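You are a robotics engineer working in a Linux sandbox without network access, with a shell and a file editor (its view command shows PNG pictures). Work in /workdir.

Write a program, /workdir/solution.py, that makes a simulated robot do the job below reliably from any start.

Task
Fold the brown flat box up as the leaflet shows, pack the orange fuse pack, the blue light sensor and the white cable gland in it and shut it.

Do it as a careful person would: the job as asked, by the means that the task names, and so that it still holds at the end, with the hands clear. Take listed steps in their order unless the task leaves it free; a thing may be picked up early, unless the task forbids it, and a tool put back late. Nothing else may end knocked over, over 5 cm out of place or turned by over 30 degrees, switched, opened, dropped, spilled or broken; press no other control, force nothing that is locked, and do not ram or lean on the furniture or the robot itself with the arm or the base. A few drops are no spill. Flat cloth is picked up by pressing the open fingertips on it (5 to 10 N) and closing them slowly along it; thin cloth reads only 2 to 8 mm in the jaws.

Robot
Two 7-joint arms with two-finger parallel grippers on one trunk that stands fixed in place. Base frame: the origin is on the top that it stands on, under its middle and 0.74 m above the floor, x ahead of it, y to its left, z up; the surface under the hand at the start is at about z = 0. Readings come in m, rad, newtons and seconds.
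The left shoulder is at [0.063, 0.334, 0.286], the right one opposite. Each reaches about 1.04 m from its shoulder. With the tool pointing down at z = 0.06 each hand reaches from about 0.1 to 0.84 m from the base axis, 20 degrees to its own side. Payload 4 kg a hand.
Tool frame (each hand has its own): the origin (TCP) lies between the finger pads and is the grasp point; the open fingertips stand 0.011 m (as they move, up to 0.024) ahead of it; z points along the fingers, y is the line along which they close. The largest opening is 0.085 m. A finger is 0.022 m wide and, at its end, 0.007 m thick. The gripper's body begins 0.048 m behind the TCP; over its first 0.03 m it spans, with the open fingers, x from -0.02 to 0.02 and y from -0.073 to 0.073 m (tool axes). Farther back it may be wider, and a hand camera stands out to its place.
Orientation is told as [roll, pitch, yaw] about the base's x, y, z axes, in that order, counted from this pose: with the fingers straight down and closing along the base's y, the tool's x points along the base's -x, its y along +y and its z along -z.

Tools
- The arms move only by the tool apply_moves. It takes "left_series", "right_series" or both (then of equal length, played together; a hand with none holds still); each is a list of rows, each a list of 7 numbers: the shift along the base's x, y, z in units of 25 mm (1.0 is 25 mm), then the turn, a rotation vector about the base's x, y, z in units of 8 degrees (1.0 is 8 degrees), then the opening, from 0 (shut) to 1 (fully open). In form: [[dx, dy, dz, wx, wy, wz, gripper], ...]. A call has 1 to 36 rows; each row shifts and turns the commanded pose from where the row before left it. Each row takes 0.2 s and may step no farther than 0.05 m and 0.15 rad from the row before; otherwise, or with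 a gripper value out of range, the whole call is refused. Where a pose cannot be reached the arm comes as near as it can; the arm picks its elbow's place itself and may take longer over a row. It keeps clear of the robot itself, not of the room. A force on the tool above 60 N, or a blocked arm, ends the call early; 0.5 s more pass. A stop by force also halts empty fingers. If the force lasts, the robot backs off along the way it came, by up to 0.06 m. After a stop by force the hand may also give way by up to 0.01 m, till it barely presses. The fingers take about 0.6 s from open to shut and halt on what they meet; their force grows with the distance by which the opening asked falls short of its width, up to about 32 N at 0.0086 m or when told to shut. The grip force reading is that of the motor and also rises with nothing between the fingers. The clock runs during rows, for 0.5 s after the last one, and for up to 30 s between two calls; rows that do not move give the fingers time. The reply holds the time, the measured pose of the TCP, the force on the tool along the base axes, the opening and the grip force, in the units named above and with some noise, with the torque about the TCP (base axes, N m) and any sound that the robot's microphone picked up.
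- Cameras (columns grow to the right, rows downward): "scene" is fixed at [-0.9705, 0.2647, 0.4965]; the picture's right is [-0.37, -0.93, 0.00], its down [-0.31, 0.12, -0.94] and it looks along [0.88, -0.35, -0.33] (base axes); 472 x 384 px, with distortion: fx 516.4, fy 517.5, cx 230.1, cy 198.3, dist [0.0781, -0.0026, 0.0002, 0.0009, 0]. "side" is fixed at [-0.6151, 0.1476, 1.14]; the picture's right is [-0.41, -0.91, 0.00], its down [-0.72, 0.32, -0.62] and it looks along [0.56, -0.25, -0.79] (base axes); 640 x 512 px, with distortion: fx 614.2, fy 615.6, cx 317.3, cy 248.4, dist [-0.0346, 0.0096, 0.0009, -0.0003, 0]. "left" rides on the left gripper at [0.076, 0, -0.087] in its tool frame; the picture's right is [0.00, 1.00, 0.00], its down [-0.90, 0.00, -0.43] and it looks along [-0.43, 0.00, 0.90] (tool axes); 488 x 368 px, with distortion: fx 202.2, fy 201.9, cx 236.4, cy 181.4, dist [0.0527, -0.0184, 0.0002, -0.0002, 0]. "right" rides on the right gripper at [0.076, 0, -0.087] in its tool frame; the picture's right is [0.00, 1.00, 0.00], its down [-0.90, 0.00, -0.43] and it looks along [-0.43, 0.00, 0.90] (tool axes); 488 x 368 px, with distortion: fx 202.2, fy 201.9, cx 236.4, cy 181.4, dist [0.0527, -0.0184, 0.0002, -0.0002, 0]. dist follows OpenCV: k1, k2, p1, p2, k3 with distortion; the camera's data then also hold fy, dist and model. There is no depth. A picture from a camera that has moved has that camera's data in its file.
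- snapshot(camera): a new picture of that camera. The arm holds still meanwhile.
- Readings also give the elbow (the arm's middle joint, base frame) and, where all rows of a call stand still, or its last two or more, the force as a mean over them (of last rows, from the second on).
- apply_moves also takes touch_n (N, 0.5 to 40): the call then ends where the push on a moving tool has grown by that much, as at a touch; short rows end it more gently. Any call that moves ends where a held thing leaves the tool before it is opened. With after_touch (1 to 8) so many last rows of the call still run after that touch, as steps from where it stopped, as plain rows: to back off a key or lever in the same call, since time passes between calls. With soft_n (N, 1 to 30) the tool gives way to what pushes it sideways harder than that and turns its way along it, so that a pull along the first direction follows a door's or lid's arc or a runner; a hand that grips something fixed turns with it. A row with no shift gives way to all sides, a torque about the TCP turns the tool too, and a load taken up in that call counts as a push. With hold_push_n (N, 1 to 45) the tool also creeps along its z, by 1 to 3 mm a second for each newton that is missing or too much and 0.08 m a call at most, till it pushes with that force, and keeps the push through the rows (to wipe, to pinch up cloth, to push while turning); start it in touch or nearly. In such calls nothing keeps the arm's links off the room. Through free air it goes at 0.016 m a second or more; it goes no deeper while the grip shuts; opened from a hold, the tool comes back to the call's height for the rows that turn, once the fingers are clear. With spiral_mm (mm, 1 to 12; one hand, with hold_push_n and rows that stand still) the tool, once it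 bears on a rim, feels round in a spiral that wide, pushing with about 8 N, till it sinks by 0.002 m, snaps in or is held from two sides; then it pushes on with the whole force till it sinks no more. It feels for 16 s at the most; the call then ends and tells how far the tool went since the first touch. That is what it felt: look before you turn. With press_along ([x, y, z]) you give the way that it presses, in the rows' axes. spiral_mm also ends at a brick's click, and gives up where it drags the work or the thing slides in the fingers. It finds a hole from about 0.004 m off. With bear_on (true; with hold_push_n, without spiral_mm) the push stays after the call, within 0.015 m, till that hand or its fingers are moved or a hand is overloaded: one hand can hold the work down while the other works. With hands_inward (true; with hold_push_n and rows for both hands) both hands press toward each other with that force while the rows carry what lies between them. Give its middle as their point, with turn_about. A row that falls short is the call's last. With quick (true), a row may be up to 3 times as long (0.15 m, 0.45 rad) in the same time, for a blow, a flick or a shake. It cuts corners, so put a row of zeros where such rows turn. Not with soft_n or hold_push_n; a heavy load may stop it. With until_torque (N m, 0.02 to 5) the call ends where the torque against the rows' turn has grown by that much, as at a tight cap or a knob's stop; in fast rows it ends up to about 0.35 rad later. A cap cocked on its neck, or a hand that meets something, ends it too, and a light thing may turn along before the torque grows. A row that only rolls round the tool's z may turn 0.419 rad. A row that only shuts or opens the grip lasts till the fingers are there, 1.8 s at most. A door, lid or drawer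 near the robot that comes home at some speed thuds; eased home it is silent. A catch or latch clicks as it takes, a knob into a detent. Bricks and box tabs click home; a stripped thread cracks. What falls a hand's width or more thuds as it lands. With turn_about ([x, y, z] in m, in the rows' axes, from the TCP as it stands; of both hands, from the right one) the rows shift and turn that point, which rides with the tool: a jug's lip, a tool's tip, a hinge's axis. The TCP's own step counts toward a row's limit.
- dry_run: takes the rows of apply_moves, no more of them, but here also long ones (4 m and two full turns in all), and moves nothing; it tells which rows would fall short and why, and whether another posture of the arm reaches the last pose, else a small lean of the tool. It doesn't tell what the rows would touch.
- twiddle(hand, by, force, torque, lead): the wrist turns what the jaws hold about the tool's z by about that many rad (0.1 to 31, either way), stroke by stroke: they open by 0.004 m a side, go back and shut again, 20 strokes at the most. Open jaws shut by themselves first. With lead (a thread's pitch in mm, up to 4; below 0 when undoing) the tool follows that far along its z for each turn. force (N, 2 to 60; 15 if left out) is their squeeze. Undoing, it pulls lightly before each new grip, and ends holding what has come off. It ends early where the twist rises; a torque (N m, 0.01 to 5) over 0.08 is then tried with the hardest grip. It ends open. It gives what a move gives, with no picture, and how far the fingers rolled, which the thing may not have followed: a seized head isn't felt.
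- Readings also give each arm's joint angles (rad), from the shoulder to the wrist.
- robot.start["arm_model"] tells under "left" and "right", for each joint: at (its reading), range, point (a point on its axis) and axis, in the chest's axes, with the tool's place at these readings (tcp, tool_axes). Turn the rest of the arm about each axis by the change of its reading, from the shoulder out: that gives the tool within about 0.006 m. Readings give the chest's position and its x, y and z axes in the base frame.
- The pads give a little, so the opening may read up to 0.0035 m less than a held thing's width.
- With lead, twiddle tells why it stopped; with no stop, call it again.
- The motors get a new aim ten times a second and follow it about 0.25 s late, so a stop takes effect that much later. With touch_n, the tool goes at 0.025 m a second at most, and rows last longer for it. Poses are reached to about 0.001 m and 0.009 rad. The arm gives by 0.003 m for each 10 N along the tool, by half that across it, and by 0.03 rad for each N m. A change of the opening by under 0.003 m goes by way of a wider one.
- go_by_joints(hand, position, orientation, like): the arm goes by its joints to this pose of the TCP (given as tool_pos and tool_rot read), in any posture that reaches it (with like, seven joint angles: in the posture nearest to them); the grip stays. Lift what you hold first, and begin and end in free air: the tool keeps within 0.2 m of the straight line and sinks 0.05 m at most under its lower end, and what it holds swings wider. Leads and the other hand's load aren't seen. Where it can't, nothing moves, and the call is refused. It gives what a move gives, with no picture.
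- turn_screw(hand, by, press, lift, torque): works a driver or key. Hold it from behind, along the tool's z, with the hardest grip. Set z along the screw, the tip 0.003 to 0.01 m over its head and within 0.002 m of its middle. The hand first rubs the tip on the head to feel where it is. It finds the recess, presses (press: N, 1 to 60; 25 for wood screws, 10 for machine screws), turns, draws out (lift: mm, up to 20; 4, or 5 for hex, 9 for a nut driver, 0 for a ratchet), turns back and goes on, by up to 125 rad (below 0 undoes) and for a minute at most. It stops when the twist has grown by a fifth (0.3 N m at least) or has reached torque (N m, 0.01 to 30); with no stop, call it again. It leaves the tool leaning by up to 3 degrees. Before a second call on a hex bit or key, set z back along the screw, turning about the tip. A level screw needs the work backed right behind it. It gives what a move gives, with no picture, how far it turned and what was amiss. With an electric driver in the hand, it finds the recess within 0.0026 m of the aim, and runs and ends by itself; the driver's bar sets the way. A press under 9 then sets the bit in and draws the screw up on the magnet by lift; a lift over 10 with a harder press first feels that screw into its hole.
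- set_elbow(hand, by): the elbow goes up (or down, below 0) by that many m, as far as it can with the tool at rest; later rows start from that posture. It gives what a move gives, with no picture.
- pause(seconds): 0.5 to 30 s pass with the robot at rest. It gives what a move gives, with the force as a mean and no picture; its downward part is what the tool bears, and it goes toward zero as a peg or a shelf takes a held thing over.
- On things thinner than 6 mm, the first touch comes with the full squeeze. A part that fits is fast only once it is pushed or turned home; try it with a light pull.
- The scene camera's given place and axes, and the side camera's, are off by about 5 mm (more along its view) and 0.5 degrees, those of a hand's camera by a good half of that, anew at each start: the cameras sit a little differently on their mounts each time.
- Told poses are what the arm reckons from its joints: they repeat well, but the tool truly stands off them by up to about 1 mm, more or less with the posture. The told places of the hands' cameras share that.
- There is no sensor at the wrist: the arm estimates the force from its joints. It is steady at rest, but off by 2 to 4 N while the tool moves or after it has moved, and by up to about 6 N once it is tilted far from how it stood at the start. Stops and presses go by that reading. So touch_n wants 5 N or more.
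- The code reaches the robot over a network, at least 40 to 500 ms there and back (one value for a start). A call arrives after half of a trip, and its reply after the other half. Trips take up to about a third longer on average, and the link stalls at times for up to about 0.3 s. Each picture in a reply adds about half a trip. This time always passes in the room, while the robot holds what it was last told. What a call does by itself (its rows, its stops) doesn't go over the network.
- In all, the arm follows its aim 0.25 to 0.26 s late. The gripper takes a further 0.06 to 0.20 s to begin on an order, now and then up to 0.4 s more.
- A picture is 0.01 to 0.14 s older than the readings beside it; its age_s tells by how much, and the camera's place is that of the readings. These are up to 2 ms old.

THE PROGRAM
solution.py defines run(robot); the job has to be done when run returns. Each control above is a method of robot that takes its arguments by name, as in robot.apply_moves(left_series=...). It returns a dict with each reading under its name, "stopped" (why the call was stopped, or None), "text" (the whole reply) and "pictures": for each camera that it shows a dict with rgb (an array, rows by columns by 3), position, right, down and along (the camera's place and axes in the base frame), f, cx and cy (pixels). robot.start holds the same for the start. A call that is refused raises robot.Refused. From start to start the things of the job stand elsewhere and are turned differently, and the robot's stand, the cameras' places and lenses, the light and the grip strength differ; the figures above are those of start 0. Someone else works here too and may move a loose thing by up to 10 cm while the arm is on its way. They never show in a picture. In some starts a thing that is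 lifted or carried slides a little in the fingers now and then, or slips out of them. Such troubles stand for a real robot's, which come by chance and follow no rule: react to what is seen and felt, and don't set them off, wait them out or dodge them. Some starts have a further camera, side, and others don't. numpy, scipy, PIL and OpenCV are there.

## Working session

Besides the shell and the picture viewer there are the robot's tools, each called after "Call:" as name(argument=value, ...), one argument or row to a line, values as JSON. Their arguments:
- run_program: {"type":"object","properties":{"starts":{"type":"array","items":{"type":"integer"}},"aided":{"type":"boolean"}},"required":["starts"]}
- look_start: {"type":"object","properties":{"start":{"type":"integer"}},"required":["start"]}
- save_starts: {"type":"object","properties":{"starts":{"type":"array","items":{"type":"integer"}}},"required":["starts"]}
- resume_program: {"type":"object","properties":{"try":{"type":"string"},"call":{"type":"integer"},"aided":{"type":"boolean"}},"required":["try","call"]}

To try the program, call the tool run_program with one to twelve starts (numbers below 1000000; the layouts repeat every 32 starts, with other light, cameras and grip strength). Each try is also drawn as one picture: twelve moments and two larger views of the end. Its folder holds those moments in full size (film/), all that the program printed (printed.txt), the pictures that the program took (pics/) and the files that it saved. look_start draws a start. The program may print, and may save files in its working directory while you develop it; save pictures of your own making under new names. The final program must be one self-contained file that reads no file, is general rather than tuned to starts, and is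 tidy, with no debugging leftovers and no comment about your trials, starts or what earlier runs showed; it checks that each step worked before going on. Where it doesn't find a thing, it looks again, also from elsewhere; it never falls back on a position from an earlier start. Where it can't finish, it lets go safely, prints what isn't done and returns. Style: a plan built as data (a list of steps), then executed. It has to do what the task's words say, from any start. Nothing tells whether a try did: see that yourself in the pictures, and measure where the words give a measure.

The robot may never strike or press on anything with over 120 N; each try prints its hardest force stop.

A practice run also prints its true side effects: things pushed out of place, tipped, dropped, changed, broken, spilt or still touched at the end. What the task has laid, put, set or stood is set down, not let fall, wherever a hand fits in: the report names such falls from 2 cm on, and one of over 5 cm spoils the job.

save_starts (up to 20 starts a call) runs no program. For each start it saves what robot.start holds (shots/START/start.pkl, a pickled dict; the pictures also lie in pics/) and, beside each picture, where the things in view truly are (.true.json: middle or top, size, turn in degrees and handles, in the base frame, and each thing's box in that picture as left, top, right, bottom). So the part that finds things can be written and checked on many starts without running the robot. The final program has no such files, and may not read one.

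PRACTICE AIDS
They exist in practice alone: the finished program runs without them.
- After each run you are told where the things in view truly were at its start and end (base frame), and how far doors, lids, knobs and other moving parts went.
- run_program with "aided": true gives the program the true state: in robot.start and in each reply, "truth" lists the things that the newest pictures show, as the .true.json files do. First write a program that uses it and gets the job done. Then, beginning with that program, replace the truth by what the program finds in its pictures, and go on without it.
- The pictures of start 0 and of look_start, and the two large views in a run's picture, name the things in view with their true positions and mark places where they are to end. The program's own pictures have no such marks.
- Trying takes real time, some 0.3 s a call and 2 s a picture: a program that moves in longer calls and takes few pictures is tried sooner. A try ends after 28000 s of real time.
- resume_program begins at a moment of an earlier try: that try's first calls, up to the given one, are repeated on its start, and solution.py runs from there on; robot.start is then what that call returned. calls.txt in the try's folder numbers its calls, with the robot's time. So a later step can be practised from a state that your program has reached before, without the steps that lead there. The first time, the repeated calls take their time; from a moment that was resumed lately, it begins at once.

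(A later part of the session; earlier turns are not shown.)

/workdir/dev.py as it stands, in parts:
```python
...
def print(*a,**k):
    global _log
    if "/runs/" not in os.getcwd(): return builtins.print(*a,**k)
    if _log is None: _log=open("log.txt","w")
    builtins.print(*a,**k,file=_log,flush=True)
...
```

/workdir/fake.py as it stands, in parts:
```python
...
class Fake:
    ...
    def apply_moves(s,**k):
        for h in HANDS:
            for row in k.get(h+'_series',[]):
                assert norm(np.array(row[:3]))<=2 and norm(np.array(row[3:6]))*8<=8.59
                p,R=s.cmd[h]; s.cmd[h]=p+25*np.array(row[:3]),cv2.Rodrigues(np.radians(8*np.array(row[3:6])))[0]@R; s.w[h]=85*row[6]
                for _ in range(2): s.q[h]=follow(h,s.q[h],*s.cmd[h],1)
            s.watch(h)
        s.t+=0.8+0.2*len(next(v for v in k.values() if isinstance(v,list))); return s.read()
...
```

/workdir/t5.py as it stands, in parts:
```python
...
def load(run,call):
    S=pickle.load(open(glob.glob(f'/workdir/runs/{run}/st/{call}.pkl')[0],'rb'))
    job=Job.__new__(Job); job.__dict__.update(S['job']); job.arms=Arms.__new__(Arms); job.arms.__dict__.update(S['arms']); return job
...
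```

```bash
cd /workdir && for s in 1 7 3 ; do echo "--- $s"; ./seg 057_start$s 6 100 150 | grep -v "go_by\|bring\|fit " | sed 's/(lF[^)]*) //' | awk '/ r\[/||/>>/||/hinges/||/check/' ; done
```

```text
--- 1
 #208 t443 r[ -0.5 -91.6 139.2] w85 F[-2 3 -2]
 #211 t444 l[ 21.5 34.4 125.1] w0 F[-0 -0 -2] r[ -0.5 -91.6 139.2] w85 F[-2 3 -2]
 #218 t458 r[ 1.4 -88.8 48 ] w85 F[-1 2 1]
 #219 t461 r[ 1.4 -51.5 76.4] w85 F[-2 -2 -1] fw=90 wt=54 lfe=92 rfe=93
 #220 t462 r[ 2.7 -64.1 63.8] w47 F[-3 -2 -2] lfe=98 rfe=96
 #221 t464 r[ 3.2 -59.6 53.5] w49 F[-1 -4 -3] lfe=94
 #222 t465 r[ 3 -57.2 49.4] w62 F[-0 -3 -1] fw=84 wt=56 lfe=89 rfe=89
>> roll the inner wall in and lock its tabs: the inner wall jams
 #224 t470 r[ 2 -79.1 51 ] w71 F[-1 1 -3] fw=53 wt=56 iw=31 tilt=0
 #225 t472 r[ 3 -80.4 125.5] w71 F[-1 1 0]
 hinges {'fw': (54, 51.9), 'wt': (14, 56.0), 'iw': (76, 30.7)} lead 317
 hinges {'fw': (54, 51.9), 'wt': (11, 56.0), 'iw': (76, 30.7)} lead 347
 #228 t476 r[ 3 -77.4 117.5] w0 F[ 0 1 -0]
 hinges {'fw': (54, 51.9), 'wt': (18, 56.0), 'iw': (70, 30.7)} lead 374
 hinges {'fw': (54, 51.9), 'wt': (14, 56.0), 'iw': (76, 30.7)} lead 403
 check False
>> roll the inner wall in and lock its tabs: not yet as it should be
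 #233 t487 r[ 0.2 -90.8 139.2] w85 F[-3 1 1]
 #236 t488 l[ 21.6 33.5 124.7] w0 F[-1 -0 -1] r[ -0.3 -91.9 139.5] w85 F[-2 2 1]
 #243 t501 r[ 0.8 -88.4 48.5] w85 F[-2 1 -2]
 #244 t504 r[ 0.6 -51.6 77 ] w85 F[-1 -2 1] fw=89 wt=54 ls=85 lfe=93 rfe=93
 #245 t505 r[ 0.4 -64.2 63.7] w46 F[-4 -2 -1] fw=91 lfe=100 rfe=100
 #246 t507 r[ 1.4 -59.3 54 ] w50 F[-4 -5 -2] lfe=95 rfe=95
 #247 t509 r[ 2.5 -61.4 50.1] w62 F[-1 -1 -4] !! stopped in row 2 (right hand): the held thing left the tool; the commanded pose is now the measured o
 #248 t510 l[20.7 20.3 9 ] w0 F[ 1 4 25] r[ 2.3 -70.6 46.6] w55 F[-1 -5 0] fw=70 wt=46 iw=52 X=301 Y=-452
 #249 t512 r[ 2.2 -73.2 42.6] w53 F[-1 -6 7] wt=34 iw=73 lfe=86
 #250 t513 r[ 2.3 -75.7 39.3] w52 F[-2 -4 19] fw=66 wt=30 iw=85
>> roll the inner wall in and lock its tabs: the inner wall jams
 #252 t518 r[ 2.2 -77.3 41.9] w68 F[-1 -0 -2] fw=55 wt=38 iw=50 rs=85
 #253 t521 r[ 1.5 -79.5 124.8] w68 F[ 1 1 -2] fw=52 X=295 Y=-446
 hinges {'fw': (54, 52.1), 'wt': (32, 38.5), 'iw': (56, 49.9)} lead 404
 hinges {'fw': (54, 52.1), 'wt': (14, 38.5), 'iw': (74, 49.9)} lead 294
 #256 t524 r[ 1.6 -78.2 117.5] w0 F[-2 1 -0]
 hinges {'fw': (54, 52.1), 'wt': (14, 38.5), 'iw': (74, 49.9)} lead 499
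 hinges {'fw': (54, 52.1), 'wt': (18, 38.5), 'iw': (70, 49.9)} lead 457
 check False
>> roll the inner wall in and lock its tabs: not yet as it should be
 #261 t552 r[102.9 -0.1 118.3] w36 F[-1 2 1]
 #263 t553 r[104.1 3.9 118 ] w36 F[-1 -0 -2]
 #264 t554 r[101.1 3.6 73.4] w36 F[-0 -0 1]
 #265 t557 r[98 3.5 24.7] w36 F[-1 -1 -0]
 #266 t558 r[97.4 4.4 23.6] w3 F[-1 -1 -2] rs=87
 #267 t560 r[97.7 4.5 23.9] w3 F[-2 1 -1] X=323 Y=-477 yaw=2
 #268 t562 r[97.7 4.4 24.4] w30 F[-3 1 1] rs=85
 #269 t564 r[102.3 4.3 117.8] w30 F[-1 -2 -1]
 #273 t573 r[ 1.3 -89.5 139.4] w85 F[-2 1 -2]
 #276 t574 l[ 1.6 42 123.5] w0 F[-1 0 -0] r[ 0.2 -91.3 139.2] w85 F[-3 -0 -2]
 #283 t588 r[ -0.3 -89.4 48.2] w85 F[-2 0 -0]
 #284 t591 r[ 0.3 -51.6 76.9] w85 F[-3 -4 0] fw=89 lfe=90 rfe=91
 #285 t592 r[ 0.3 -63.9 62.8] w47 F[-3 -2 0] fw=91 ls=85 lfe=99 rfe=97
 #286 t594 r[ -0.4 -59.1 53.2] w49 F[-0 -5 -3] lfe=94 rfe=94
 #287 t595 r[ -0 -58.3 47.1] w49 F[-2 -4 1] wt=44
 #288 t596 r[ 0.7 -63.4 38.8] w45 F[-2 -0 0] !! stopped in row 2 (right hand): the held thing left the tool; the commanded pose is now the measured on
 #289 t598 l[ 2.5 37.3 7.2] w0 F[-3 6 26] r[ 1.1 -61 38.4] w47 F[-3 -4 0] fw=88 wt=55 rfe=91
--- 7
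 #202 t526 r[ 1.2 -91.1 139.4] w85 F[1 0 2]
 #205 t529 l[ 22.2 34.6 124.3] w0 F[-2 -0 1] r[ 0.3 -90.5 139.5] w85 F[1 0 2]
 #213 t546 r[ 0.6 -88.9 48.5] w85 F[ 1 -1 2]
 #214 t550 r[ 1.2 -51.4 76.9] w85 F[ 0 -4 2] fw=90 lfe=90 rfe=92
 #215 t551 r[ 1.9 -64.5 63.5] w47 F[-0 -6 0] lfe=94 rfe=94
 #216 t554 r[ 2.8 -59.2 54.1] w50 F[ 1 -8 -0] rfe=92
 #217 t555 r[ 3.2 -58.4 47.3] w49 F[ 1 -7 1] wt=61 iw=30 lfe=91
 #218 t557 r[ 3.3 -62.9 43.6] w44 F[ 3 -2 4] !! stopped in row 2 (right hand): the held thing left the tool; the commanded pose is now the measured on
 #219 t559 l[20.8 31.8 9 ] w0 F[ 1 4 28] r[ 2.9 -59 38.1] w46 F[ 3 -3 2] fw=90 wt=72 rfe=94
 #220 t561 r[ 2.7 -60.3 29 ] w45 F[ 2 -1 4] wt=82 iw=38 rfe=92
 #221 t563 r[ 2.9 -66.3 22.5] w38 F[1 1 5] !! stopped in row 2 (right hand): the held thing left the tool; the commanded pose is now the measured one 
 #222 t565 l[21.3 30.4 8.9] w0 F[ 1 3 29] r[ 3.5 -66.1 20.6] w36 F[-0 -1 6] wt=89 iw=50
 #223 t566 r[ 3.2 -65.3 8.1] w36 F[ 1 -1 5] fw=89 wt=96
 #224 t568 r[ 3.5 -70.1 7.6] w27 F[-1 -4 2] iw=62
 #225 t570 r[ 3.5 -71.6 8 ] w24 F[-0 1 4] wt=91 iw=71
 #226 t571 r[ 3.4 -74 8.3] w19 F[-2 4 10] wt=79 iw=89
 #227 t573 r[ 3 -78.4 8.3] w10 F[-1 2 6] wt=72 iw=108
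 #228 t575 r[ 3 -78.4 8.3] w10 F[-1 2 5]
 #229 t576 r[ 3.3 -78.2 3.5] w10 F[-1 3 19] !! heard: click, click wt=80 iw=100
 #231 t580 r[ 3.1 -77.2 6.2] w28 F[-1 -0 0]
 #232 t582 r[ 3.3 -77.3 71.6] w28 F[-0 0 0]
 #233 t583 r[ 3.3 -77.2 71.3] w0 F[-1 1 0]
 #234 t585 r[ 3.2 -77.2 54.3] w0 F[-1 4 12] iw=98
 #235 t586 r[ 3.1 -76.9 53.6] w0 F[-2 6 27] wt=86 iw=93
 #236 t588 r[ 3.1 -76.9 53.3] w0 F[ 0 4 29] wt=89 iw=90
 #237 t589 r[ 3.2 -76.9 53.2] w0 F[-1 3 30]
 #239 t593 r[ 2.3 -77.6 114.8] w0 F[ 0 -0 0]
 hinges {'fw': (88, 89.4), 'wt': (79, 90.9), 'iw': (83, 88.3)} lead 529
 hinges {'fw': (88, 89.4), 'wt': (79, 90.9), 'iw': (83, 88.3)} lead 521
 check True
--- 3
 #183 t440 r[ 0.7 -91.1 139.2] w85 F[ 1 1 -1]
 #186 t441 l[ 13.8 40.6 122.7] w0 F[2 0 0] r[ -0.1 -90.6 139.2] w85 F[ 1 0 -0]
 #193 t456 r[ 0.7 -90.8 48 ] w85 F[ 1 2 -0]
 #194 t459 r[ 1.2 -53.8 76.7] w85 F[-0 -1 0] fw=88 ls=87 lfe=89 rfe=89
 #195 t460 r[ 2.1 -65.8 63.1] w46 F[-1 -1 -2] fw=90 lfe=92 rfe=92 X=364
 #196 t462 r[ 2.7 -60 54.3] w52 F[-0 -1 -0] wt=70 iw=6
 #197 t464 r[ 2.7 -58.7 47 ] w51 F[-1 -2 1] wt=81 iw=8 ls=89
 #198 t465 r[ 2.7 -60.5 39.1] w46 F[ 0 -3 4] wt=92 iw=12 rs=90
 #199 t467 r[ 2.7 -61.5 28.2] w44 F[-0 -1 2] wt=98 iw=21
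 #200 t469 r[ 2.2 -65.1 23.8] w36 F[-1 2 3] !! stopped in row 2 (right hand): the held thing left the tool; the commanded pose is now the measured one
 #201 t470 l[12 41.3 7.3] w0 F[ 3 3 25] r[ 2.6 -66.1 21.3] w35 F[-2 -3 6] iw=38
 #202 t472 r[ 3.9 -65.1 8.9] w37 F[-0 -3 6] iw=48 Y=-328
 #203 t474 r[ 3.8 -63.8 7.6] w42 F[-1 3 1] fw=88 wt=93
 #204 t475 r[ 3.8 -72.5 6.3] w23 F[-1 -5 -0] wt=86 iw=78
 #205 t477 r[ 4.1 -77.5 7.1] w11 F[-1 -6 -0] fw=90 wt=70 iw=109
 #206 t478 r[ 4.1 -78.7 6.8] w9 F[-2 -1 3]
 #207 t480 r[ 4 -78.6 6.8] w9 F[-2 -3 0] wt=72
 #208 t482 r[ 4.1 -78.8 3.3] w9 F[-1 -1 18] !! heard: click, click wt=81 iw=100
 #210 t485 r[ 4.4 -76.2 6.4] w28 F[-0 -1 -0]
 #211 t487 r[ 3.8 -75.7 71 ] w28 F[-0 0 -1]
 #212 t488 r[ 3.8 -75.8 71.2] w0 F[ 0 0 -1]
 #213 t490 r[ 3.9 -76.4 54.8] w0 F[-0 3 14] iw=98
 #214 t491 r[ 3.7 -76 54.1] w0 F[-1 4 25] wt=85 iw=94
 #215 t492 r[ 3.8 -76 53.8] w0 F[-1 3 27] wt=89 iw=91
 #216 t493 r[ 3.8 -76.1 53.5] w0 F[ 0 3 31] wt=91 iw=88
 #218 t496 r[ 3.7 -75.8 114 ] w0 F[ 1 -0 -1] wt=93 iw=87
 hinges {'fw': (88, 89.5), 'wt': (86, 92.6), 'iw': (79, 86.6)} lead 249
 hinges {'fw': (88, 89.5), 'wt': (86, 92.6), 'iw': (79, 86.6)} lead 249
 check True
```

```bash
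cd /workdir && cat > solution.py <<'E'
import numpy as np
def run(robot):
    def go(ws,dz=0.02):
        o=robot.apply_moves(right_series=[[0,0,dz,0,0,0,w/85] for w in ws])
        print([round(w,1) for w in ws], round(o['clock'],2), round(1000*o['right_gripper_width'],1), round(o['right_grip_force'],1))
    go([48]); go([48]); go([47.7]); go([47.7]); go([47.4,47.1]); go([47.1]); go([46,45,44,43,42,41]); go([41]); go([37]); go([37]);go([38]);go([38]);go([39,40]);go([40])
    go([38,36]);go([36]);go([32,28]);go([28]); go([26.5]); go([26.5]); go([23.2]); go([23.2]); go([23.2,20,19.5]);go([19.5]); go([19.4],0); go([19.4],0); go([19.3,19.2,19.1]); go([19.1]);go([16.2]);go([16.2])
E
```

```text
(no output)
```

Call:
run_program(
  starts=[1,2],
  aided=true,
)

```text
start 1: the program ran to its end; ended at 31 s after 30 calls; force stops 0; side effects: none; picture: runs/058_start1/film.png
truly, at the start (base frame, m): brown flat box middle [0.217, -0.406, 0.002], turned 42.0 degrees; orange fuse pack middle [0.401, -0.614, 0.009], turned 144.0 degrees; brown flat box inside top [0.216, -0.404, 0.003], turned 42.0 degrees; blue light sensor middle [0.43, -0.51, 0.009], turned -157.0 degrees; white cable gland middle [0.586, -0.514, 0.01], turned -26.0 degrees; leaflet middle [0.585, -0.146, 0.133], turned -40.0 degrees; brown flat box right front ear middle [0.38, -0.404, 0.002], turned to -0.0 degrees (shut 90.0, open 0.0); brown flat box inner wall middle [0.327, -0.528, 0.002], turned to -0.0 degrees (shut 90.0, open 0.0); brown flat box wall top middle [0.308, -0.507, 0.002], turned to -0.0 degrees (shut 90.0, open 0.0); brown flat box front wall middle [0.289, -0.486, 0.002], turned to -0.0 degrees (shut 90.0, open 0.0); brown flat box right lid wing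 middle [0.159, -0.173, 0.002], turned to 0.0 degrees (shut 90.0, open 0.0); brown flat box right back ear middle [0.237, -0.245, 0.002], turned to 0.0 degrees (shut 90.0, open 0.0); brown flat box right side middle [0.308, -0.324, 0.002], turned to 0.0 degrees (shut 90.0, open 0.0); brown flat box left front ear middle [0.198, -0.567, 0.002], turned to -0.0 degrees (shut 90.0, open 0.0); brown flat box left side middle [0.126, -0.487, 0.002], turned to -0.0 degrees (shut 90.0, open 0.0); brown flat box back wall middle [0.146, -0.326, 0.002], turned to -0.0 degrees (shut 90.0, open 0.0)
truly, at the end (base frame, m): brown flat box middle [0.217, -0.406, 0.002], turned 42.0 degrees; orange fuse pack middle [0.401, -0.614, 0.009], turned 144.0 degrees; brown flat box inside top [0.216, -0.404, 0.003], turned 42.0 degrees; blue light sensor middle [0.43, -0.51, 0.009], turned -157.0 degrees; white cable gland middle [0.586, -0.514, 0.01], turned -26.0 degrees; leaflet middle [0.585, -0.146, 0.133], turned -40.0 degrees; brown flat box right front ear middle [0.38, -0.404, 0.002], turned to -0.0 degrees (shut 90.0, open 0.0); brown flat box right lid wing middle [0.159, -0.173, 0.002], turned to 0.0 degrees (shut 90.0, open 0.0); brown flat box right back ear middle [0.237, -0.245, 0.002], turned to 0.0 degrees (shut 90.0, open 0.0); brown flat box inner wall middle [0.327, -0.528, 0.002], turned to -0.0 degrees (shut 90.0, open 0.0); brown flat box wall top middle [0.308, -0.507, 0.002], turned to -0.0 degrees (shut 90.0, open 0.0); brown flat box front wall middle [0.289, -0.486, 0.002], turned to -0.0 degrees (shut 90.0, open 0.0); brown flat box right side middle [0.308, -0.324, 0.002], turned to 0.0 degrees (shut 90.0, open 0.0); brown flat box left front ear middle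 [0.198, -0.567, 0.002], turned to -0.0 degrees (shut 90.0, open 0.0); brown flat box lid middle [0.078, -0.25, 0.002], turned to 0.0 degrees (shut 90.0, open 0.0); brown flat box left side middle [0.126, -0.487, 0.002], turned to -0.0 degrees (shut 90.0, open 0.0)
truly, parts that move: brown flat box right front ear turns from 90 (shut) to 0 (open) degrees: -0 at the start, -0 to -0 on the way, -0 at the end; brown flat box inner wall turns from 90 (shut) to 0 (open) degrees: -0 at the start, -0 to -0 on the way, -0 at the end; brown flat box wall top turns from 90 (shut) to 0 (open) degrees: -0 at the start, -0 to -0 on the way, -0 at the end; brown flat box front wall turns from 90 (shut) to 0 (open) degrees: -0 at the start, -0 to -0 on the way, -0 at the end; brown flat box right lid wing turns from 90 (shut) to 0 (open) degrees: 0 at the start, 0 to 0 on the way, 0 at the end; brown flat box right back ear turns from 90 (shut) to 0 (open) degrees: 0 at the start, 0 to 0 on the way, 0 at the end; brown flat box right side turns from 90 (shut) to 0 (open) degrees: 0 at the start, 0 to 0 on the way, 0 at the end; brown flat box left front ear turns from 90 (shut) to 0 (open) degrees: -0 at the start, -0 to -0 on the way, -0 at the end
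[48] 1.0 48.3 0.1
[48] 1.8 48.3 0.0
[47.7] 2.5 48.3 0.1
[47.7] 3.3 48.3 0.0
[47.4, 47.1] 4.2 48.3 0.1
[47.1] 5.0 48.3 0.1
[46, 45, 44, 43, 42, 41] 7.2 42.1 0.0
[41] 8.0 42.1 0.0
[37] 8.9 36.7 0.1
[37] 9.7 36.7 0.0
[38] 10.9 38.1 0.0
[38] 11.7 38.1 0.0
[39, 40] 13.2 40.5 0.0
[40] 14.0 40.5 0.1
[38, 36] 15.3 36.5 0.1
[36] 16.1 36.5 0.1
[32, 28] 17.9 27.5 0.2
[28] 18.7 27.5 0.0
[26.5] 20.0 26.5 0.0
[26.5] 20.8 26.5 0.1
[23.2] 22.1 23.5 0.0
[23.2] 22.8 23.5 0.1
[23.2, 20, 19.5] 24.5 20.0 0.2
[19.5] 25.2 20.0 0.1
[19.4] 26.0 20.0 0.1
[19.4] 26.8 20.0 0.0
[19.3, 19.2, 19.1] 27.9 20.0 0.0
[19.1] 28.7 20.0 0.0
[16.2] 29.9 15.9 0.1
[16.2] 30.7 15.9 0.1

start 2: the program ran to its end; ended at 30 s after 30 calls; force stops 0; side effects: none; picture: runs/058_start2/film.png
truly, at the start (base frame, m): brown flat box middle [0.296, -0.373, 0.002], turned 41.0 degrees; orange fuse pack middle [0.433, -0.719, 0.009], turned 135.0 degrees; brown flat box inside top [0.295, -0.372, 0.003], turned 41.0 degrees; blue light sensor middle [0.636, -0.531, 0.009], turned -9.0 degrees; white cable gland middle [0.514, -0.445, 0.01], turned 10.0 degrees; leaflet middle [0.411, -0.049, 0.133], turned -38.0 degrees; brown flat box inner wall middle [0.403, -0.498, 0.002], turned to -0.0 degrees (shut 90.0, open 0.0); brown flat box right lid wing middle [0.243, -0.139, 0.002], turned to 0.0 degrees (shut 90.0, open 0.0); brown flat box wall top middle [0.385, -0.477, 0.002], turned to -0.0 degrees (shut 90.0, open 0.0); brown flat box right back ear middle [0.319, -0.213, 0.002], turned to 0.0 degrees (shut 90.0, open 0.0); brown flat box front wall middle [0.366, -0.455, 0.002], turned to -0.0 degrees (shut 90.0, open 0.0); brown flat box right front ear middle [0.459, -0.376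, 0.002], turned to -0.0 degrees (shut 90.0, open 0.0); brown flat box left front ear middle [0.273, -0.534, 0.002], turned to -0.0 degrees (shut 90.0, open 0.0); brown flat box right side middle [0.389, -0.294, 0.002], turned to 0.0 degrees (shut 90.0, open 0.0); brown flat box lid middle [0.16, -0.214, 0.002], turned to 0.0 degrees (shut 90.0, open 0.0); brown flat box back wall middle [0.226, -0.292, 0.002], turned to -0.0 degrees (shut 90.0, open 0.0)
truly, at the end (base frame, m): brown flat box middle [0.296, -0.373, 0.002], turned 41.0 degrees; orange fuse pack middle [0.433, -0.719, 0.009], turned 135.0 degrees; brown flat box inside top [0.295, -0.372, 0.003], turned 41.0 degrees; blue light sensor middle [0.636, -0.531, 0.009], turned -9.0 degrees; white cable gland middle [0.514, -0.445, 0.01], turned 10.0 degrees; leaflet middle [0.411, -0.049, 0.133], turned -38.0 degrees; brown flat box right lid wing middle [0.243, -0.139, 0.002], turned to 0.0 degrees (shut 90.0, open 0.0); brown flat box right back ear middle [0.319, -0.213, 0.002], turned to 0.0 degrees (shut 90.0, open 0.0); brown flat box inner wall middle [0.403, -0.498, 0.002], turned to -0.0 degrees (shut 90.0, open 0.0); brown flat box wall top middle [0.385, -0.477, 0.002], turned to -0.0 degrees (shut 90.0, open 0.0); brown flat box front wall middle [0.366, -0.455, 0.002], turned to -0.0 degrees (shut 90.0, open 0.0); brown flat box right front ear middle [0.459, -0.376, 0.002], turned to -0.0 degrees (shut 90.0, open 0.0); brown flat box right side middle [0.389, -0.294, 0.002], turned to 0.0 degrees (shut 90.0, open 0.0); brown flat box left front ear middle [0.273, -0.534, 0.002], turned to -0.0 degrees (shut 90.0, open 0.0); brown flat box lid middle [0.16, -0.214, 0.002], turned to 0.0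 degrees (shut 90.0, open 0.0); brown flat box back wall middle [0.226, -0.292, 0.002], turned to -0.0 degrees (shut 90.0, open 0.0)
truly, parts that move: brown flat box inner wall turns from 90 (shut) to 0 (open) degrees: -0 at the start, -0 to -0 on the way, -0 at the end; brown flat box right lid wing turns from 90 (shut) to 0 (open) degrees: 0 at the start, 0 to 0 on the way, 0 at the end; brown flat box wall top turns from 90 (shut) to 0 (open) degrees: -0 at the start, -0 to -0 on the way, -0 at the end; brown flat box right back ear turns from 90 (shut) to 0 (open) degrees: 0 at the start, 0 to 0 on the way, 0 at the end; brown flat box front wall turns from 90 (shut) to 0 (open) degrees: -0 at the start, -0 to -0 on the way, -0 at the end; brown flat box right front ear turns from 90 (shut) to 0 (open) degrees: -0 at the start, -0 to -0 on the way, -0 at the end; brown flat box left front ear turns from 90 (shut) to 0 (open) degrees: -0 at the start, -0 to -0 on the way, -0 at the end; brown flat box right side turns from 90 (shut) to 0 (open) degrees: 0 at the start, 0 to 0 on the way, 0 at the end
[48] 1.0 48.5 0.0
[48] 1.9 48.5 0.1
[47.7] 2.7 48.5 0.0
[47.7] 3.5 48.5 0.1
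[47.4, 47.1] 4.5 48.5 0.1
[47.1] 5.4 48.5 0.1
[46, 45, 44, 43, 42, 41] 7.3 45.5 0.1
[41] 8.1 41.3 0.0
[37] 9.1 37.2 0.0
[37] 10.0 37.2 0.0
[38] 10.8 37.2 0.0
[38] 11.6 37.2 0.1
[39, 40] 13.2 40.5 0.0
[40] 14.0 40.5 0.1
[38, 36] 15.2 36.0 0.1
[36] 16.0 36.0 0.0
[32, 28] 17.1 28.5 0.0
[28] 18.0 28.5 0.0
[26.5] 19.3 26.5 0.0
[26.5] 20.1 26.5 0.1
[23.2] 21.5 23.2 0.0
[23.2] 22.3 23.2 0.1
[23.2, 20, 19.5] 23.5 20.5 0.0
[19.5] 24.3 20.5 0.0
[19.4] 25.2 20.5 0.1
[19.4] 26.0 20.5 0.0
[19.3, 19.2, 19.1] 27.2 20.5 0.1
[19.1] 28.1 20.5 0.1
[16.2] 29.1 16.5 0.0
[16.2] 29.9 16.5 0.0
```

```bash
cd /workdir && f(){ ./seg 057_start$1 6 300 140 | grep -v "go_by\|bring\|fit " | sed 's/(lF[^)]*) //; s/(rF[^)]*) //; s/!! stopped in row \([0-9]*\) .*left the tool.*/LEFT\1/' | awk '/ [rl]\[/||/>>/||/check/' | grep -v "w0 F\[[-0-9 ]*\]$" ; }; echo ---1; f 1 | awk '$1>"#288"' | head -22; echo ---2;  f 2 | head -64; echo ---21; f 21 | head -50
```

```text
---1
>> roll the inner wall in and lock its tabs: the inner wall jams
 check False
>> roll the inner wall in and lock its tabs: not yet as it should be
>> roll the inner wall in and lock its tabs: the inner wall jams
 check False
>> roll the inner wall in and lock its tabs: not yet as it should be
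 #289 t598 l[ 2.5 37.3 7.2] w0 F[-3 6 26] r[ 1.1 -61 38.4] w47 F[-3 -4 0] fw=88 wt=55 rfe=91
 #290 t599 r[ 1.8 -61.9 29.4] w42 F[-1 -1 2] fw=90 iw=68 lfe=94 rfe=94
 #291 t600 r[ 2 -65.4 22.6] w38 F[-3 0 2] LEFT2
 #292 t602 l[ 2.7 37 7.2] w0 F[-1 3 26] r[ 1 -66.1 20.1] w36 F[ 1 -3 2] wt=66 iw=74
 #293 t604 r[ 0 -65.1 6.8] w36 F[-1 -6 0] fw=89 iw=78 lfe=91 rfe=91
 #294 t605 r[ -0 -69.7 6.3] w27 F[-1 -6 0] wt=70 iw=89
 #295 t606 r[ -0.4 -74 6.1] w18 F[ 0 -2 0] LEFT1
 #296 t607 l[ 1.8 39.7 7.3] w0 F[-2 3 26] r[ -0.3 -72 6.7] w21 F[-0 -8 -1] wt=78 iw=88 ls=88 Y=-478
 #297 t608 r[ -0.3 -76.4 7.5] w14 F[-2 -4 -1] wt=71 iw=103
 #298 t610 r[ -0.1 -78.7 7.7] w9 F[-4 -2 -0] wt=69 iw=111
 #299 t612 r[ -0.1 -78.7 7.6] w9 F[-2 -3 -1] rfe=90
 #300 t613 r[ 0.8 -78.8 2.6] w9 F[-4 -3 16] wt=75 iw=106
 #302 t616 r[ 0.2 -74.8 7 ] w28 F[-1 -0 -0] iw=103
 #303 t617 r[ -0.1 -75.4 72.4] w28 F[-1 -1 -1]
 #305 t620 r[ 0.4 -75.3 54.2] w0 F[-2 2 11] !! heard: click, click wt=81 iw=98
 #306 t621 r[ 0.4 -75.2 53.7] w0 F[-2 1 26] wt=84 iw=96
---2
 #191 t441 r[ -0.1 -92.4 139.2] w85 F[-0 -0 0]
 #194 t443 l[ 22.7 32.3 124.7] w0 F[ 0 -2 1] r[ 0.5 -93.7 139.2] w85 F[-1 0 -0]
 #199 t451 l[22.5 31.8 9.2] w0 F[ 4 6 27] Y=-440
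 #201 t457 r[ 1.3 -91.1 47.8] w85 F[-2 0 1]
 #202 t460 r[ 1.6 -54.2 77.1] w85 F[-0 0 1] fw=87 lfe=89 rfe=89
 #203 t461 r[ 1.1 -64.5 63.2] w47 F[-2 -1 -0] fw=90 lfe=93 rfe=94
 #204 t463 r[ 2.9 -59.4 53.1] w50 F[-0 -4 -1] wt=54
 #205 t464 r[ 2.3 -60.7 47.7] w58 F[-1 -5 0] fw=81 wt=57 iw=28 lfe=88 rfe=88
>> roll the inner wall in and lock its tabs: the inner wall jams
 #206 t468 l[ 25.1 23.5 125.3] w0 F[ 0 -2 -1] fw=65 wt=64 iw=35 lfe=87 X=367 Y=-430
 #207 t469 r[ 2.6 -74 51.4] w72 F[0 0 0] fw=56 wt=56 iw=23
 #208 t472 r[ 2.1 -75.6 125.1] w72 F[-1 1 -0] fw=52 rfe=87
 check False
>> roll the inner wall in and lock its tabs: not yet as it should be
 #216 t488 r[ 1.8 -93.4 139 ] w85 F[-2 2 1]
 #219 t489 l[ 22.2 33 123.1] w0 F[-1 -1 1] r[ 1.8 -93.4 139 ] w85 F[-2 2 1]
 #226 t503 r[ 2.3 -91.5 47.8] w85 F[-0 1 1]
 #227 t506 r[ 2.5 -53.9 77 ] w85 F[-2 -2 1] fw=87 lfe=89 rfe=89
 #228 t507 r[ 2.2 -65 63 ] w46 F[-3 0 1] fw=90 lfe=93 rfe=94
 #229 t509 r[ 2.3 -59.9 53.7] w50 F[-1 -3 -0] wt=54
 #230 t510 r[ 2.9 -58.5 46.9] w49 F[-1 -2 3] wt=64 iw=27
 #231 t512 r[ 2.8 -59.6 38.7] w47 F[ 1 -1 4] wt=73 iw=32 lfe=95 rs=87 rfe=96
 #232 t513 r[ 2.8 -60.9 29.4] w44 F[-1 -2 6] wt=83 iw=36 rfe=94
 #233 t514 r[ 2.9 -64.3 22.2] w37 F[-0 -2 6] wt=94 iw=40 ls=90 lfe=93 rs=90
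 #234 t515 r[ 3 -64.2 10.5] w37 F[-0 -2 8] wt=98 iw=47
 #235 t516 r[ 2.9 -67.9 9.1] w30 F[ 0 -1 6] iw=55 rfe=92
 #236 t518 r[ 3.1 -70.3 9.4] w26 F[-0 3 4] iw=62 lfe=90 rfe=90
 #237 t519 r[ 3.2 -71.2 9.3] w24 F[1 5 6] fw=89 wt=95 iw=65
 #238 t520 r[ 4 -70.8 9.3] w24 F[ 0 12 10] iw=67 Y=-432
 #239 t521 r[ 4 -71 9.3] w24 F[ 0 10 8] wt=93
 #240 t522 r[ 3.9 -71.2 9.1] w24 F[-2 15 32]
 #242 t526 r[ 2.4 -71.5 4 ] w29 F[-2 4 -2]
 #243 t527 r[ 3 -74.9 71.9] w28 F[-0 1 -1] fw=52 wt=57 iw=38 ls=87 lfe=85 rs=85 rfe=87
 #244 t529 r[ 2.9 -75 71.6] w0 F[0 2 0] LEFT1
 #245 t530 l[22 31.6 7.4] w0 F[ 1 1 24] r[ 2.7 -75.5 72 ] w6 F[ 0 1 -0] fw=49 wt=57 iw=38
 #246 t532 r[ 3 -76 54.4] w0 F[-1 1 10] fw=46 wt=71 iw=49 ls=90 lfe=87 rs=90 rfe=89
 #250 t537 r[ 2.3 -75.6 116 ] w0 F[0 1 0] fw=50 wt=57 iw=38 ls=87 lfe=85 rs=85 rfe=87
 #251 t539 l[22.1 32.5 10.5] w0 F[-0 -1 0] Y=-430
 check False
>> roll the inner wall in and lock its tabs: not yet as it should be
 #259 t565 r[ 1.7 -107.8 115.7] w36 F[-1 0 1]
 #261 t566 r[ 2.6 -109.5 116.4] w36 F[-1 1 1]
 #262 t568 r[ 3 -109.8 71 ] w36 F[-1 0 1]
 #263 t570 r[ 2.8 -111.5 52.4] w36 F[0 1 3] !! stopped in row 7 (right hand): the force on the tool changed by as much as was asked; the com
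>> roll the inner wall in and lock its tabs: stopped in row 7 (right hand): the force on the tool changed by as much as was asked; the comma
 #264 t572 r[ 2 -110.5 124.7] w36 F[ 0 1 -1] fw=48 wt=57 iw=38
 check True
>> roll the inner wall in and lock its tabs: not yet as it should be
 #270 t593 r[119.8 -32.5 113.6] w36 F[-1 0 0]
 #271 t594 r[110.8 -33.2 68.9] w36 F[0 2 1]
 #272 t597 r[101.5 -33 22.9] w36 F[-0 1 2]
 #273 t598 r[100.3 -33.8 21.5] w3 F[-1 1 1] rs=79
 #274 t602 r[100.6 -33.4 21.3] w3 F[-2 2 0] X=357 Y=-476 yaw=10
 #275 t603 r[100.7 -33.4 21.9] w30 F[-2 2 0]
 #276 t605 r[118.3 -33 114.2] w30 F[-1 0 -1]
 #280 t614 r[ 1 -127.6 139.8] w85 F[ 0 0 -0]
 #291 t629 r[ 3.6 -92.7 139 ] w85 F[-2 -0 2]
 #294 t631 l[ 1.1 39.2 125.3] w0 F[ 0 -1 0] r[ 1.6 -93.6 139.2] w85 F[-1 -0 1]
 #298 t637 l[ 1.4 39.4 9.4] w0 F[ 1 2 12] Y=-478
 #301 t644 r[ 0.6 -90.7 47.9] w85 F[ 0 -0 1]
 #302 t647 r[ 0.9 -53.9 76.8] w85 F[-1 -1 0] fw=87 wt=51 iw=36 lfe=89 rs=81 rfe=100
 #303 t649 r[ 1.1 -64.7 63.1] w47 F[-2 -2 1] fw=91 lfe=95 rfe=103
 #304 t650 r[ 0.7 -59.2 53.5] w50 F[-1 -6 -2] lfe=92 rfe=96
 #305 t652 r[ 0.9 -58.8 47.1] w49 F[-1 -4 1] wt=53 iw=39 rs=83
---21
 #213 t435 l[ -1.3 -93.3 142.9] w85 F[ 1 -2 2]
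 #219 t442 r[-22.9 33.6 9.3] w0 F[-1 1 6] lbe=81
 #221 t443 r[-22.9 33.7 8.9] w0 F[-2 -1 27] lbe=80
 #222 t448 l[ -1.1 -91.6 52 ] w85 F[ 1 -2 3] (rF[-3 -0 27])
 #223 t451 l[ -1.9 -54.1 79.4] w85 F[-0 -2 -0] fw=90 wt=54 lfe=92 rfe=93
 #224 t452 l[ -0.8 -67.9 66.5] w47 F[ 1 -4 0] lfe=95 Y=-110
 #225 t454 l[ -1.5 -62.4 57.5] w49 F[ 0 -5 3] lfe=92
 #226 t455 l[ -1.9 -60.8 50.8] w48 F[ 1 -6 5] wt=62 iw=28
 #227 t457 l[ -1.9 -61.2 42.4] w47 F[ 1 -6 7] wt=71 iw=34 lfe=94
 #228 t458 l[ -2.9 -67.9 33.2] w53 F[ 0 -4 2] LEFT2
 #229 t459 l[ -2.9 -67.6 32.7] w53 F[ 1 -3 3] r[-23.9 27.5 8.7] w0 F[-3 5 31] wt=29 iw=59
>> roll the inner wall in and lock its tabs: the inner wall jams
 #230 t460 l[ -4.5 -67.7 37.9] w69 F[ 1 -2 1] fw=66 wt=44 iw=28
 #231 t462 l[ -4.5 -67.6 125.9] w69 F[-1 -2 0] fw=52 lfe=86 rfe=85
 check False
>> roll the inner wall in and lock its tabs: not yet as it should be
 #241 t486 l[ -0.2 -91.7 143.2] w85 F[-0 -1 2]
 #250 t499 l[ 0.2 -93 51.7] w85 F[ 2 -1 2] (rF[-1 1 30])
 #251 t502 l[ 0.2 -54.3 79.4] w85 F[ 1 -2 -1] fw=90 lfe=92 rfe=93
 #252 t503 l[ 0.7 -67.6 65.5] w46 F[ 0 -5 -1] lfe=100 rs=85 rfe=98
 #253 t505 l[ -0.9 -62 59.6] w64 F[-0 -3 4] fw=83 wt=50 lfe=89 rfe=89
>> roll the inner wall in and lock its tabs: the inner wall jams
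 #254 t506 l[ -3.7 -64.5 63.9] w80 F[ 0 -3 2] fw=70 wt=47 lfe=87 rfe=87 yaw=-178
 #255 t508 l[ -4.6 -64 124.7] w80 F[ 1 -1 1] fw=52 rfe=85
 check False
>> roll the inner wall in and lock its tabs: not yet as it should be
 #265 t547 r[-102.9 2.2 115.8] w36 F[ 0 -0 0]
 #267 t548 r[-102.9 0.3 115.9] w36 F[ 0 1 -0]
 #268 t549 r[-100.9 0.2 70.7] w36 F[-1 -0 -1]
 #269 t552 r[-98 0.5 22.9] w36 F[-1 1 0]
 #270 t553 r[-98.1 -0.2 21.9] w3 F[-1 1 0]
 #271 t556 r[-97.4 -0.5 22 ] w3 F[ 1 -0 0] X=240 Y=-56 yaw=-139
 #272 t558 r[-97.4 -0.5 22.6] w30 F[ 1 -1 -1]
 #273 t560 r[-102.4 -0.5 116.3] w30 F[-1 1 -0]
 #278 t576 r[ -1.3 -92.5 139.3] w85 F[-1 -1 2]
 #281 t578 l[ 0.2 40.9 121.1] w0 F[-1 0 0] r[ -0.3 -92.2 139.3] w85 F[-0 -1 2]
 #288 t590 r[ 0.3 -91.9 47.7] w85 F[-0 -2 2]
 #289 t593 r[ 0.5 -55.1 76.9] w85 F[ 0 -4 1] fw=85 lfe=89 rfe=89
 #290 t595 r[ -0.5 -66.2 63.8] w47 F[-1 -4 1] fw=89 rfe=91
 #291 t596 r[ -0.2 -61 53.4] w48 F[-0 -4 0] wt=52 lfe=92 rfe=93
 #292 t598 r[ -0.5 -59.5 46.2] w48 F[-0 -4 -0] fw=90 wt=62 iw=31 lfe=94 rfe=95
 #293 t598 r[ -0.6 -60.4 38.3] w46 F[-0 -4 4] wt=69 iw=38
 #294 t600 r[ 0.3 -63.3 28.6] w43 F[ 0 -3 2] fw=88 wt=80 iw=44 ls=88 lfe=90 rs=88 rfe=90
 #295 t601 r[ -1.1 -66.4 23.2] w38 F[0 2 1] LEFT2
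 #296 t603 l[ 0.8 39.3 4.2] w0 F[-1 -1 26] r[ 0.8 -66.1 19.5] w36 F[-0 -2 3] wt=88 iw=51
 #297 t604 r[ 0.5 -65.4 6.7] w37 F[-0 -1 2] wt=96 ls=90 rs=90
 #298 t605 r[ 0.4 -68.6 6.6] w29 F[-1 -0 1] LEFT1
 #299 t607 l[ 0.5 39.2 4.1] w0 F[-0 -2 27] r[ 1 -68.7 7.2] w29 F[-0 -0 2]
 #300 t608 r[ 0.7 -71.1 7.5] w24 F[1 2 3] wt=90 iw=72
 #301 t609 r[ 0.9 -74.8 8.1] w16 F[1 4 3] wt=74 iw=97
```

```bash
cd /workdir && cat > solution.py <<'E'
import numpy as np,pickle
def run(robot):
    rng=np.random.default_rng(0); out=[]; w=48.; s=1
    o=robot.apply_moves(right_series=[[0,0,0,0,0,0,w/85]])
    for i in range(260):
        d=rng.choice([0,0.5,1.2,2,2.8,3.3,4,5,6.5,8,11])*(1 if w<25 else -1 if w>65 else rng.choice([1,-1])); n=int(rng.choice([1,2])); s=-s
        was=o; w0=w; w+=d
        o=robot.apply_moves(right_series=[[0.16*s,0,0,0,0,0,(w0+d*(k+1)/n)/85] for k in range(n)])
        out.append((d,n,w,1000*was['right_gripper_width'],1000*o['right_gripper_width'],o['clock']-was['clock']))
    pickle.dump(out,open('out.pkl','wb'))
E
```

```text
(no output)
```

Call:
run_program(
  starts=[1],
  aided=true,
)

```text
start 1: the program ran to its end; ended at 304 s after 261 calls; force stops 0; side effects: none; picture: runs/059_start1/film.png
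truly, at the start (base frame, m): brown flat box middle [0.217, -0.406, 0.002], turned 42.0 degrees; orange fuse pack middle [0.401, -0.614, 0.009], turned 144.0 degrees; brown flat box inside top [0.216, -0.404, 0.003], turned 42.0 degrees; blue light sensor middle [0.43, -0.51, 0.009], turned -157.0 degrees; white cable gland middle [0.586, -0.514, 0.01], turned -26.0 degrees; leaflet middle [0.585, -0.146, 0.133], turned -40.0 degrees; brown flat box right front ear middle [0.38, -0.404, 0.002], turned to -0.0 degrees (shut 90.0, open 0.0); brown flat box inner wall middle [0.327, -0.528, 0.002], turned to -0.0 degrees (shut 90.0, open 0.0); brown flat box wall top middle [0.308, -0.507, 0.002], turned to -0.0 degrees (shut 90.0, open 0.0); brown flat box front wall middle [0.289, -0.486, 0.002], turned to -0.0 degrees (shut 90.0, open 0.0); brown flat box right lid wing middle [0.159, -0.173, 0.002], turned to 0.0 degrees (shut 90.0, open 0.0); brown flat box right back ear middle [0.237, -0.245, 0.002], turned to 0.0 degrees (shut 90.0, open 0.0); brown flat box right side middle [0.308, -0.324, 0.002], turned to 0.0 degrees (shut 90.0, open 0.0); brown flat box left front ear middle [0.198, -0.567, 0.002], turned to -0.0 degrees (shut 90.0, open 0.0); brown flat box left side middle [0.126, -0.487, 0.002], turned to -0.0 degrees (shut 90.0, open 0.0); brown flat box back wall middle [0.146, -0.326, 0.002], turned to -0.0 degrees (shut 90.0, open 0.0)
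truly, at the end (base frame, m): brown flat box middle [0.217, -0.406, 0.002], turned 42.0 degrees; orange fuse pack middle [0.401, -0.614, 0.009], turned 144.0 degrees; brown flat box inside top [0.216, -0.404, 0.003], turned 42.0 degrees; blue light sensor middle [0.43, -0.51, 0.009], turned -157.0 degrees; white cable gland middle [0.586, -0.514, 0.01], turned -26.0 degrees; leaflet middle [0.585, -0.146, 0.133], turned -40.0 degrees; brown flat box right front ear middle [0.38, -0.404, 0.002], turned to -0.0 degrees (shut 90.0, open 0.0); brown flat box inner wall middle [0.327, -0.528, 0.002], turned to -0.0 degrees (shut 90.0, open 0.0); brown flat box right lid wing middle [0.159, -0.173, 0.002], turned to 0.0 degrees (shut 90.0, open 0.0); brown flat box wall top middle [0.308, -0.507, 0.002], turned to -0.0 degrees (shut 90.0, open 0.0); brown flat box right back ear middle [0.237, -0.245, 0.002], turned to 0.0 degrees (shut 90.0, open 0.0); brown flat box front wall middle [0.289, -0.486, 0.002], turned to -0.0 degrees (shut 90.0, open 0.0); brown flat box right side middle [0.308, -0.324, 0.002], turned to 0.0 degrees (shut 90.0, open 0.0); brown flat box left front ear middle [0.198, -0.567, 0.002], turned to -0.0 degrees (shut 90.0, open 0.0); brown flat box lid middle [0.078, -0.25, 0.002], turned to 0.0 degrees (shut 90.0, open 0.0)
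truly, parts that move: brown flat box right front ear turns from 90 (shut) to 0 (open) degrees: -0 at the start, -0 to -0 on the way, -0 at the end; brown flat box inner wall turns from 90 (shut) to 0 (open) degrees: -0 at the start, -0 to -0 on the way, -0 at the end; brown flat box wall top turns from 90 (shut) to 0 (open) degrees: -0 at the start, -0 to -0 on the way, -0 at the end; brown flat box front wall turns from 90 (shut) to 0 (open) degrees: -0 at the start, -0 to -0 on the way, -0 at the end; brown flat box right lid wing turns from 90 (shut) to 0 (open) degrees: 0 at the start, 0 to 0 on the way, 0 at the end; brown flat box right back ear turns from 90 (shut) to 0 (open) degrees: 0 at the start, 0 to 0 on the way, 0 at the end; brown flat box right side turns from 90 (shut) to 0 (open) degrees: 0 at the start, 0 to 0 on the way, 0 at the end; brown flat box left front ear turns from 90 (shut) to 0 (open) degrees: -0 at the start, -0 to -0 on the way, -0 at the end
```

```bash
cd /workdir && python -c "
import pickle,numpy as np
a=np.array(pickle.load(open('runs/059_start1/out.pkl','rb')))
for n in (1,2):
  for d in sorted(set(a[:,0])):
    b=a[(a[:,0]==d)&(a[:,1]==n)]
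    print(n,d,'err',(b[:,4]-b[:,2]).round(1).tolist(),'t',(b[:,5]-0.2*n).round(1).tolist())
"
```

```text
1 -11.0 err [0.4, -0.1, 0.1, 0.0, 0.0, -0.1, -0.4, 0.8] t [1.1, 1.1, 1.1, 1.1, 1.1, 1.1, 1.0, 0.6]
1 -8.0 err [0.2, -0.1, 0.3, 0.0] t [1.0, 1.0, 1.1, 1.1]
1 -6.5 err [-0.4, 0.3, 0.4, 0.4, 0.2, 0.1, 0.3, 0.5, 0.6] t [1.1, 1.0, 1.1, 1.0, 1.0, 1.1, 1.0, 1.1, 1.1]
1 -5.0 err [0.3, -0.4, -0.1, 0.2, 0.3, 0.1] t [1.0, 1.0, 1.1, 1.0, 1.0, 1.0]
1 -4.0 err [0.3, 0.3, 0.5, -0.4, 0.4, 0.6, -0.2, 0.0] t [1.0, 0.6, 1.0, 1.1, 1.0, 1.0, 1.0, 1.1]
1 -3.3 err [0.4, 0.3, -0.1] t [1.1, 1.0, 1.0]
1 -2.8 err [] t []
1 -2.0 err [-0.2, 0.1, 0.2, 0.4, -0.2] t [1.1, 1.1, 1.1, 1.0, 1.1]
1 -1.2 err [0.2, 0.6, 0.2, 1.0, 0.2, 0.1] t [1.1, 1.0, 1.1, 0.6, 1.1, 1.0]
1 -0.5 err [1.0, 0.6, 0.5, 0.3, 0.4, 0.4] t [0.6, 0.6, 0.6, 0.5, 0.6, 0.6]
1 0.0 err [0.4, -0.4, 0.2, 0.3, 0.7, -0.1, 0.1, 0.1, 0.0, 0.0, -0.3, 0.5, 0.5, 0.3, 0.0] t [0.6, 0.5, 0.6, 0.6, 0.5, 0.6, 0.5, 0.6, 0.5, 0.6, 0.6, 0.6, 0.5, 0.6, 0.5]
1 0.5 err [-0.5, 0.0, -0.1, -0.4] t [0.5, 0.5, 0.5, 0.5]
1 1.2 err [0.4, 0.4, 0.3, -0.5] t [1.1, 1.1, 1.0, 0.5]
1 2.0 err [0.4, -0.1] t [1.0, 1.0]
1 2.8 err [-0.0, 0.3, 0.5, 0.0, -0.3, 0.0] t [1.1, 0.6, 0.6, 1.1, 1.1, 1.2]
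1 3.3 err [0.4, 0.2, -0.3, -0.2, 0.4, -0.3] t [1.1, 0.6, 1.0, 1.0, 1.1, 1.0]
1 4.0 err [0.1, 0.0, 0.3] t [1.0, 1.1, 1.0]
1 5.0 err [0.4, 0.1, 0.6, -0.2, -0.3, 0.0, 0.4] t [1.0, 1.1, 0.6, 1.1, 1.0, 1.1, 0.6]
1 6.5 err [0.0, 0.0, -0.3] t [1.0, 0.6, 1.1]
1 8.0 err [0.6, 0.5, 0.6, 0.1] t [0.6, 1.1, 1.1, 1.1]
1 11.0 err [0.3, 0.3, 0.7, 0.1, -0.3, 0.2, 0.6, -0.3, -0.2, 0.5, -0.3, 0.8] t [1.1, 1.0, 1.1, 0.6, 1.1, 1.1, 1.0, 1.0, 1.0, 1.1, 1.1, 1.0]
2 -11.0 err [0.5, -0.3, -0.1, 0.1, 0.5, 0.0] t [0.6, 0.5, 0.5, 0.6, 0.6, 0.6]
2 -8.0 err [0.5, -0.2, 0.9, 0.0, -0.3, 0.2, 0.7, -0.1] t [0.5, 0.5, 0.5, 0.6, 0.5, 0.5, 0.6, 0.6]
2 -6.5 err [-0.4, 0.8, 0.3, 0.3] t [0.5, 0.6, 0.5, 0.6]
2 -5.0 err [0.3, 0.4, -0.1, -0.1, -0.2, 0.3] t [1.1, 1.0, 0.6, 1.1, 1.0, 1.0]
2 -4.0 err [0.6, 0.1, 0.0, 0.3, 0.4, 0.0] t [0.6, 0.5, 1.1, 1.1, 1.0, 1.1]
2 -3.3 err [0.2, -0.5, 0.0, 0.6, 0.1, 0.0, 0.5] t [0.6, 1.0, 1.0, 0.5, 1.1, 1.1, 1.1]
2 -2.8 err [0.0, 0.0, -0.2, -0.2, -0.1, 0.1] t [1.0, 1.1, 1.1, 1.1, 0.6, 1.1]
2 -2.0 err [-0.4, -0.3, 0.1, -0.2, 0.0, -0.2, 0.0, -0.2, -0.4, -0.1, 0.6] t [1.2, 1.0, 1.1, 1.0, 1.1, 1.1, 1.1, 1.3, 1.1, 1.1, 0.6]
2 -1.2 err [0.2, 0.9, -0.1, -0.4, -0.1, 0.3] t [1.0, 0.6, 1.0, 1.0, 1.4, 1.1]
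2 -0.5 err [0.6, 0.6, 0.3, 0.8, 0.5] t [0.6, 0.5, 1.1, 0.5, 1.1]
2 0.0 err [-0.4, -0.4, -0.4, -0.5, -0.1, -0.1, 0.4, 0.4, 0.4, -0.3, -0.3, 0.3, 0.6] t [0.5, 0.5, 0.6, 0.6, 0.6, 0.5, 0.6, 0.5, 0.6, 0.6, 0.5, 0.5, 0.5]
2 0.5 err [-0.5, 0.0, -0.1, -0.3, -0.1] t [0.5, 0.5, 1.1, 0.6, 0.6]
2 1.2 err [0.3, 0.0, -0.1, 0.6, -0.1, 0.3, -0.2] t [1.2, 1.1, 1.1, 1.2, 1.1, 1.2, 1.1]
2 2.0 err [0.8, 0.3, -0.1, 0.2] t [1.0, 1.1, 1.2, 1.2]
2 2.8 err [0.4, 0.6, 0.2, 0.4, 0.4] t [1.1, 1.1, 1.0, 1.0, 1.1]
2 3.3 err [-0.3, 0.7, 0.0, 0.5, -0.1, -0.2] t [1.1, 1.1, 1.1, 1.0, 1.2, 1.1]
2 4.0 err [0.8, 0.4, 0.2, 0.0, 0.8, -0.2, 0.5, 0.6, 0.5, 0.1, 0.6, 0.8, 0.4] t [1.0, 1.1, 1.1, 1.1, 0.5, 1.0, 0.5, 1.1, 0.5, 1.0, 0.6, 0.5, 1.1]
2 5.0 err [0.4, 0.5, 0.2, 0.3, 0.5, -0.2, 0.5] t [0.6, 0.5, 0.6, 0.6, 0.6, 0.6, 0.6]
2 6.5 err [0.6, 0.5, 0.7] t [0.5, 0.5, 0.6]
2 8.0 err [0.5, 0.3, 0.2, 0.1, -0.2, 0.1, -0.3] t [0.6, 0.6, 0.5, 0.6, 0.6, 0.6, 0.6]
2 11.0 err [-0.2, 0.3, -0.2, 0.7] t [0.6, 0.6, 0.5, 0.5]
```

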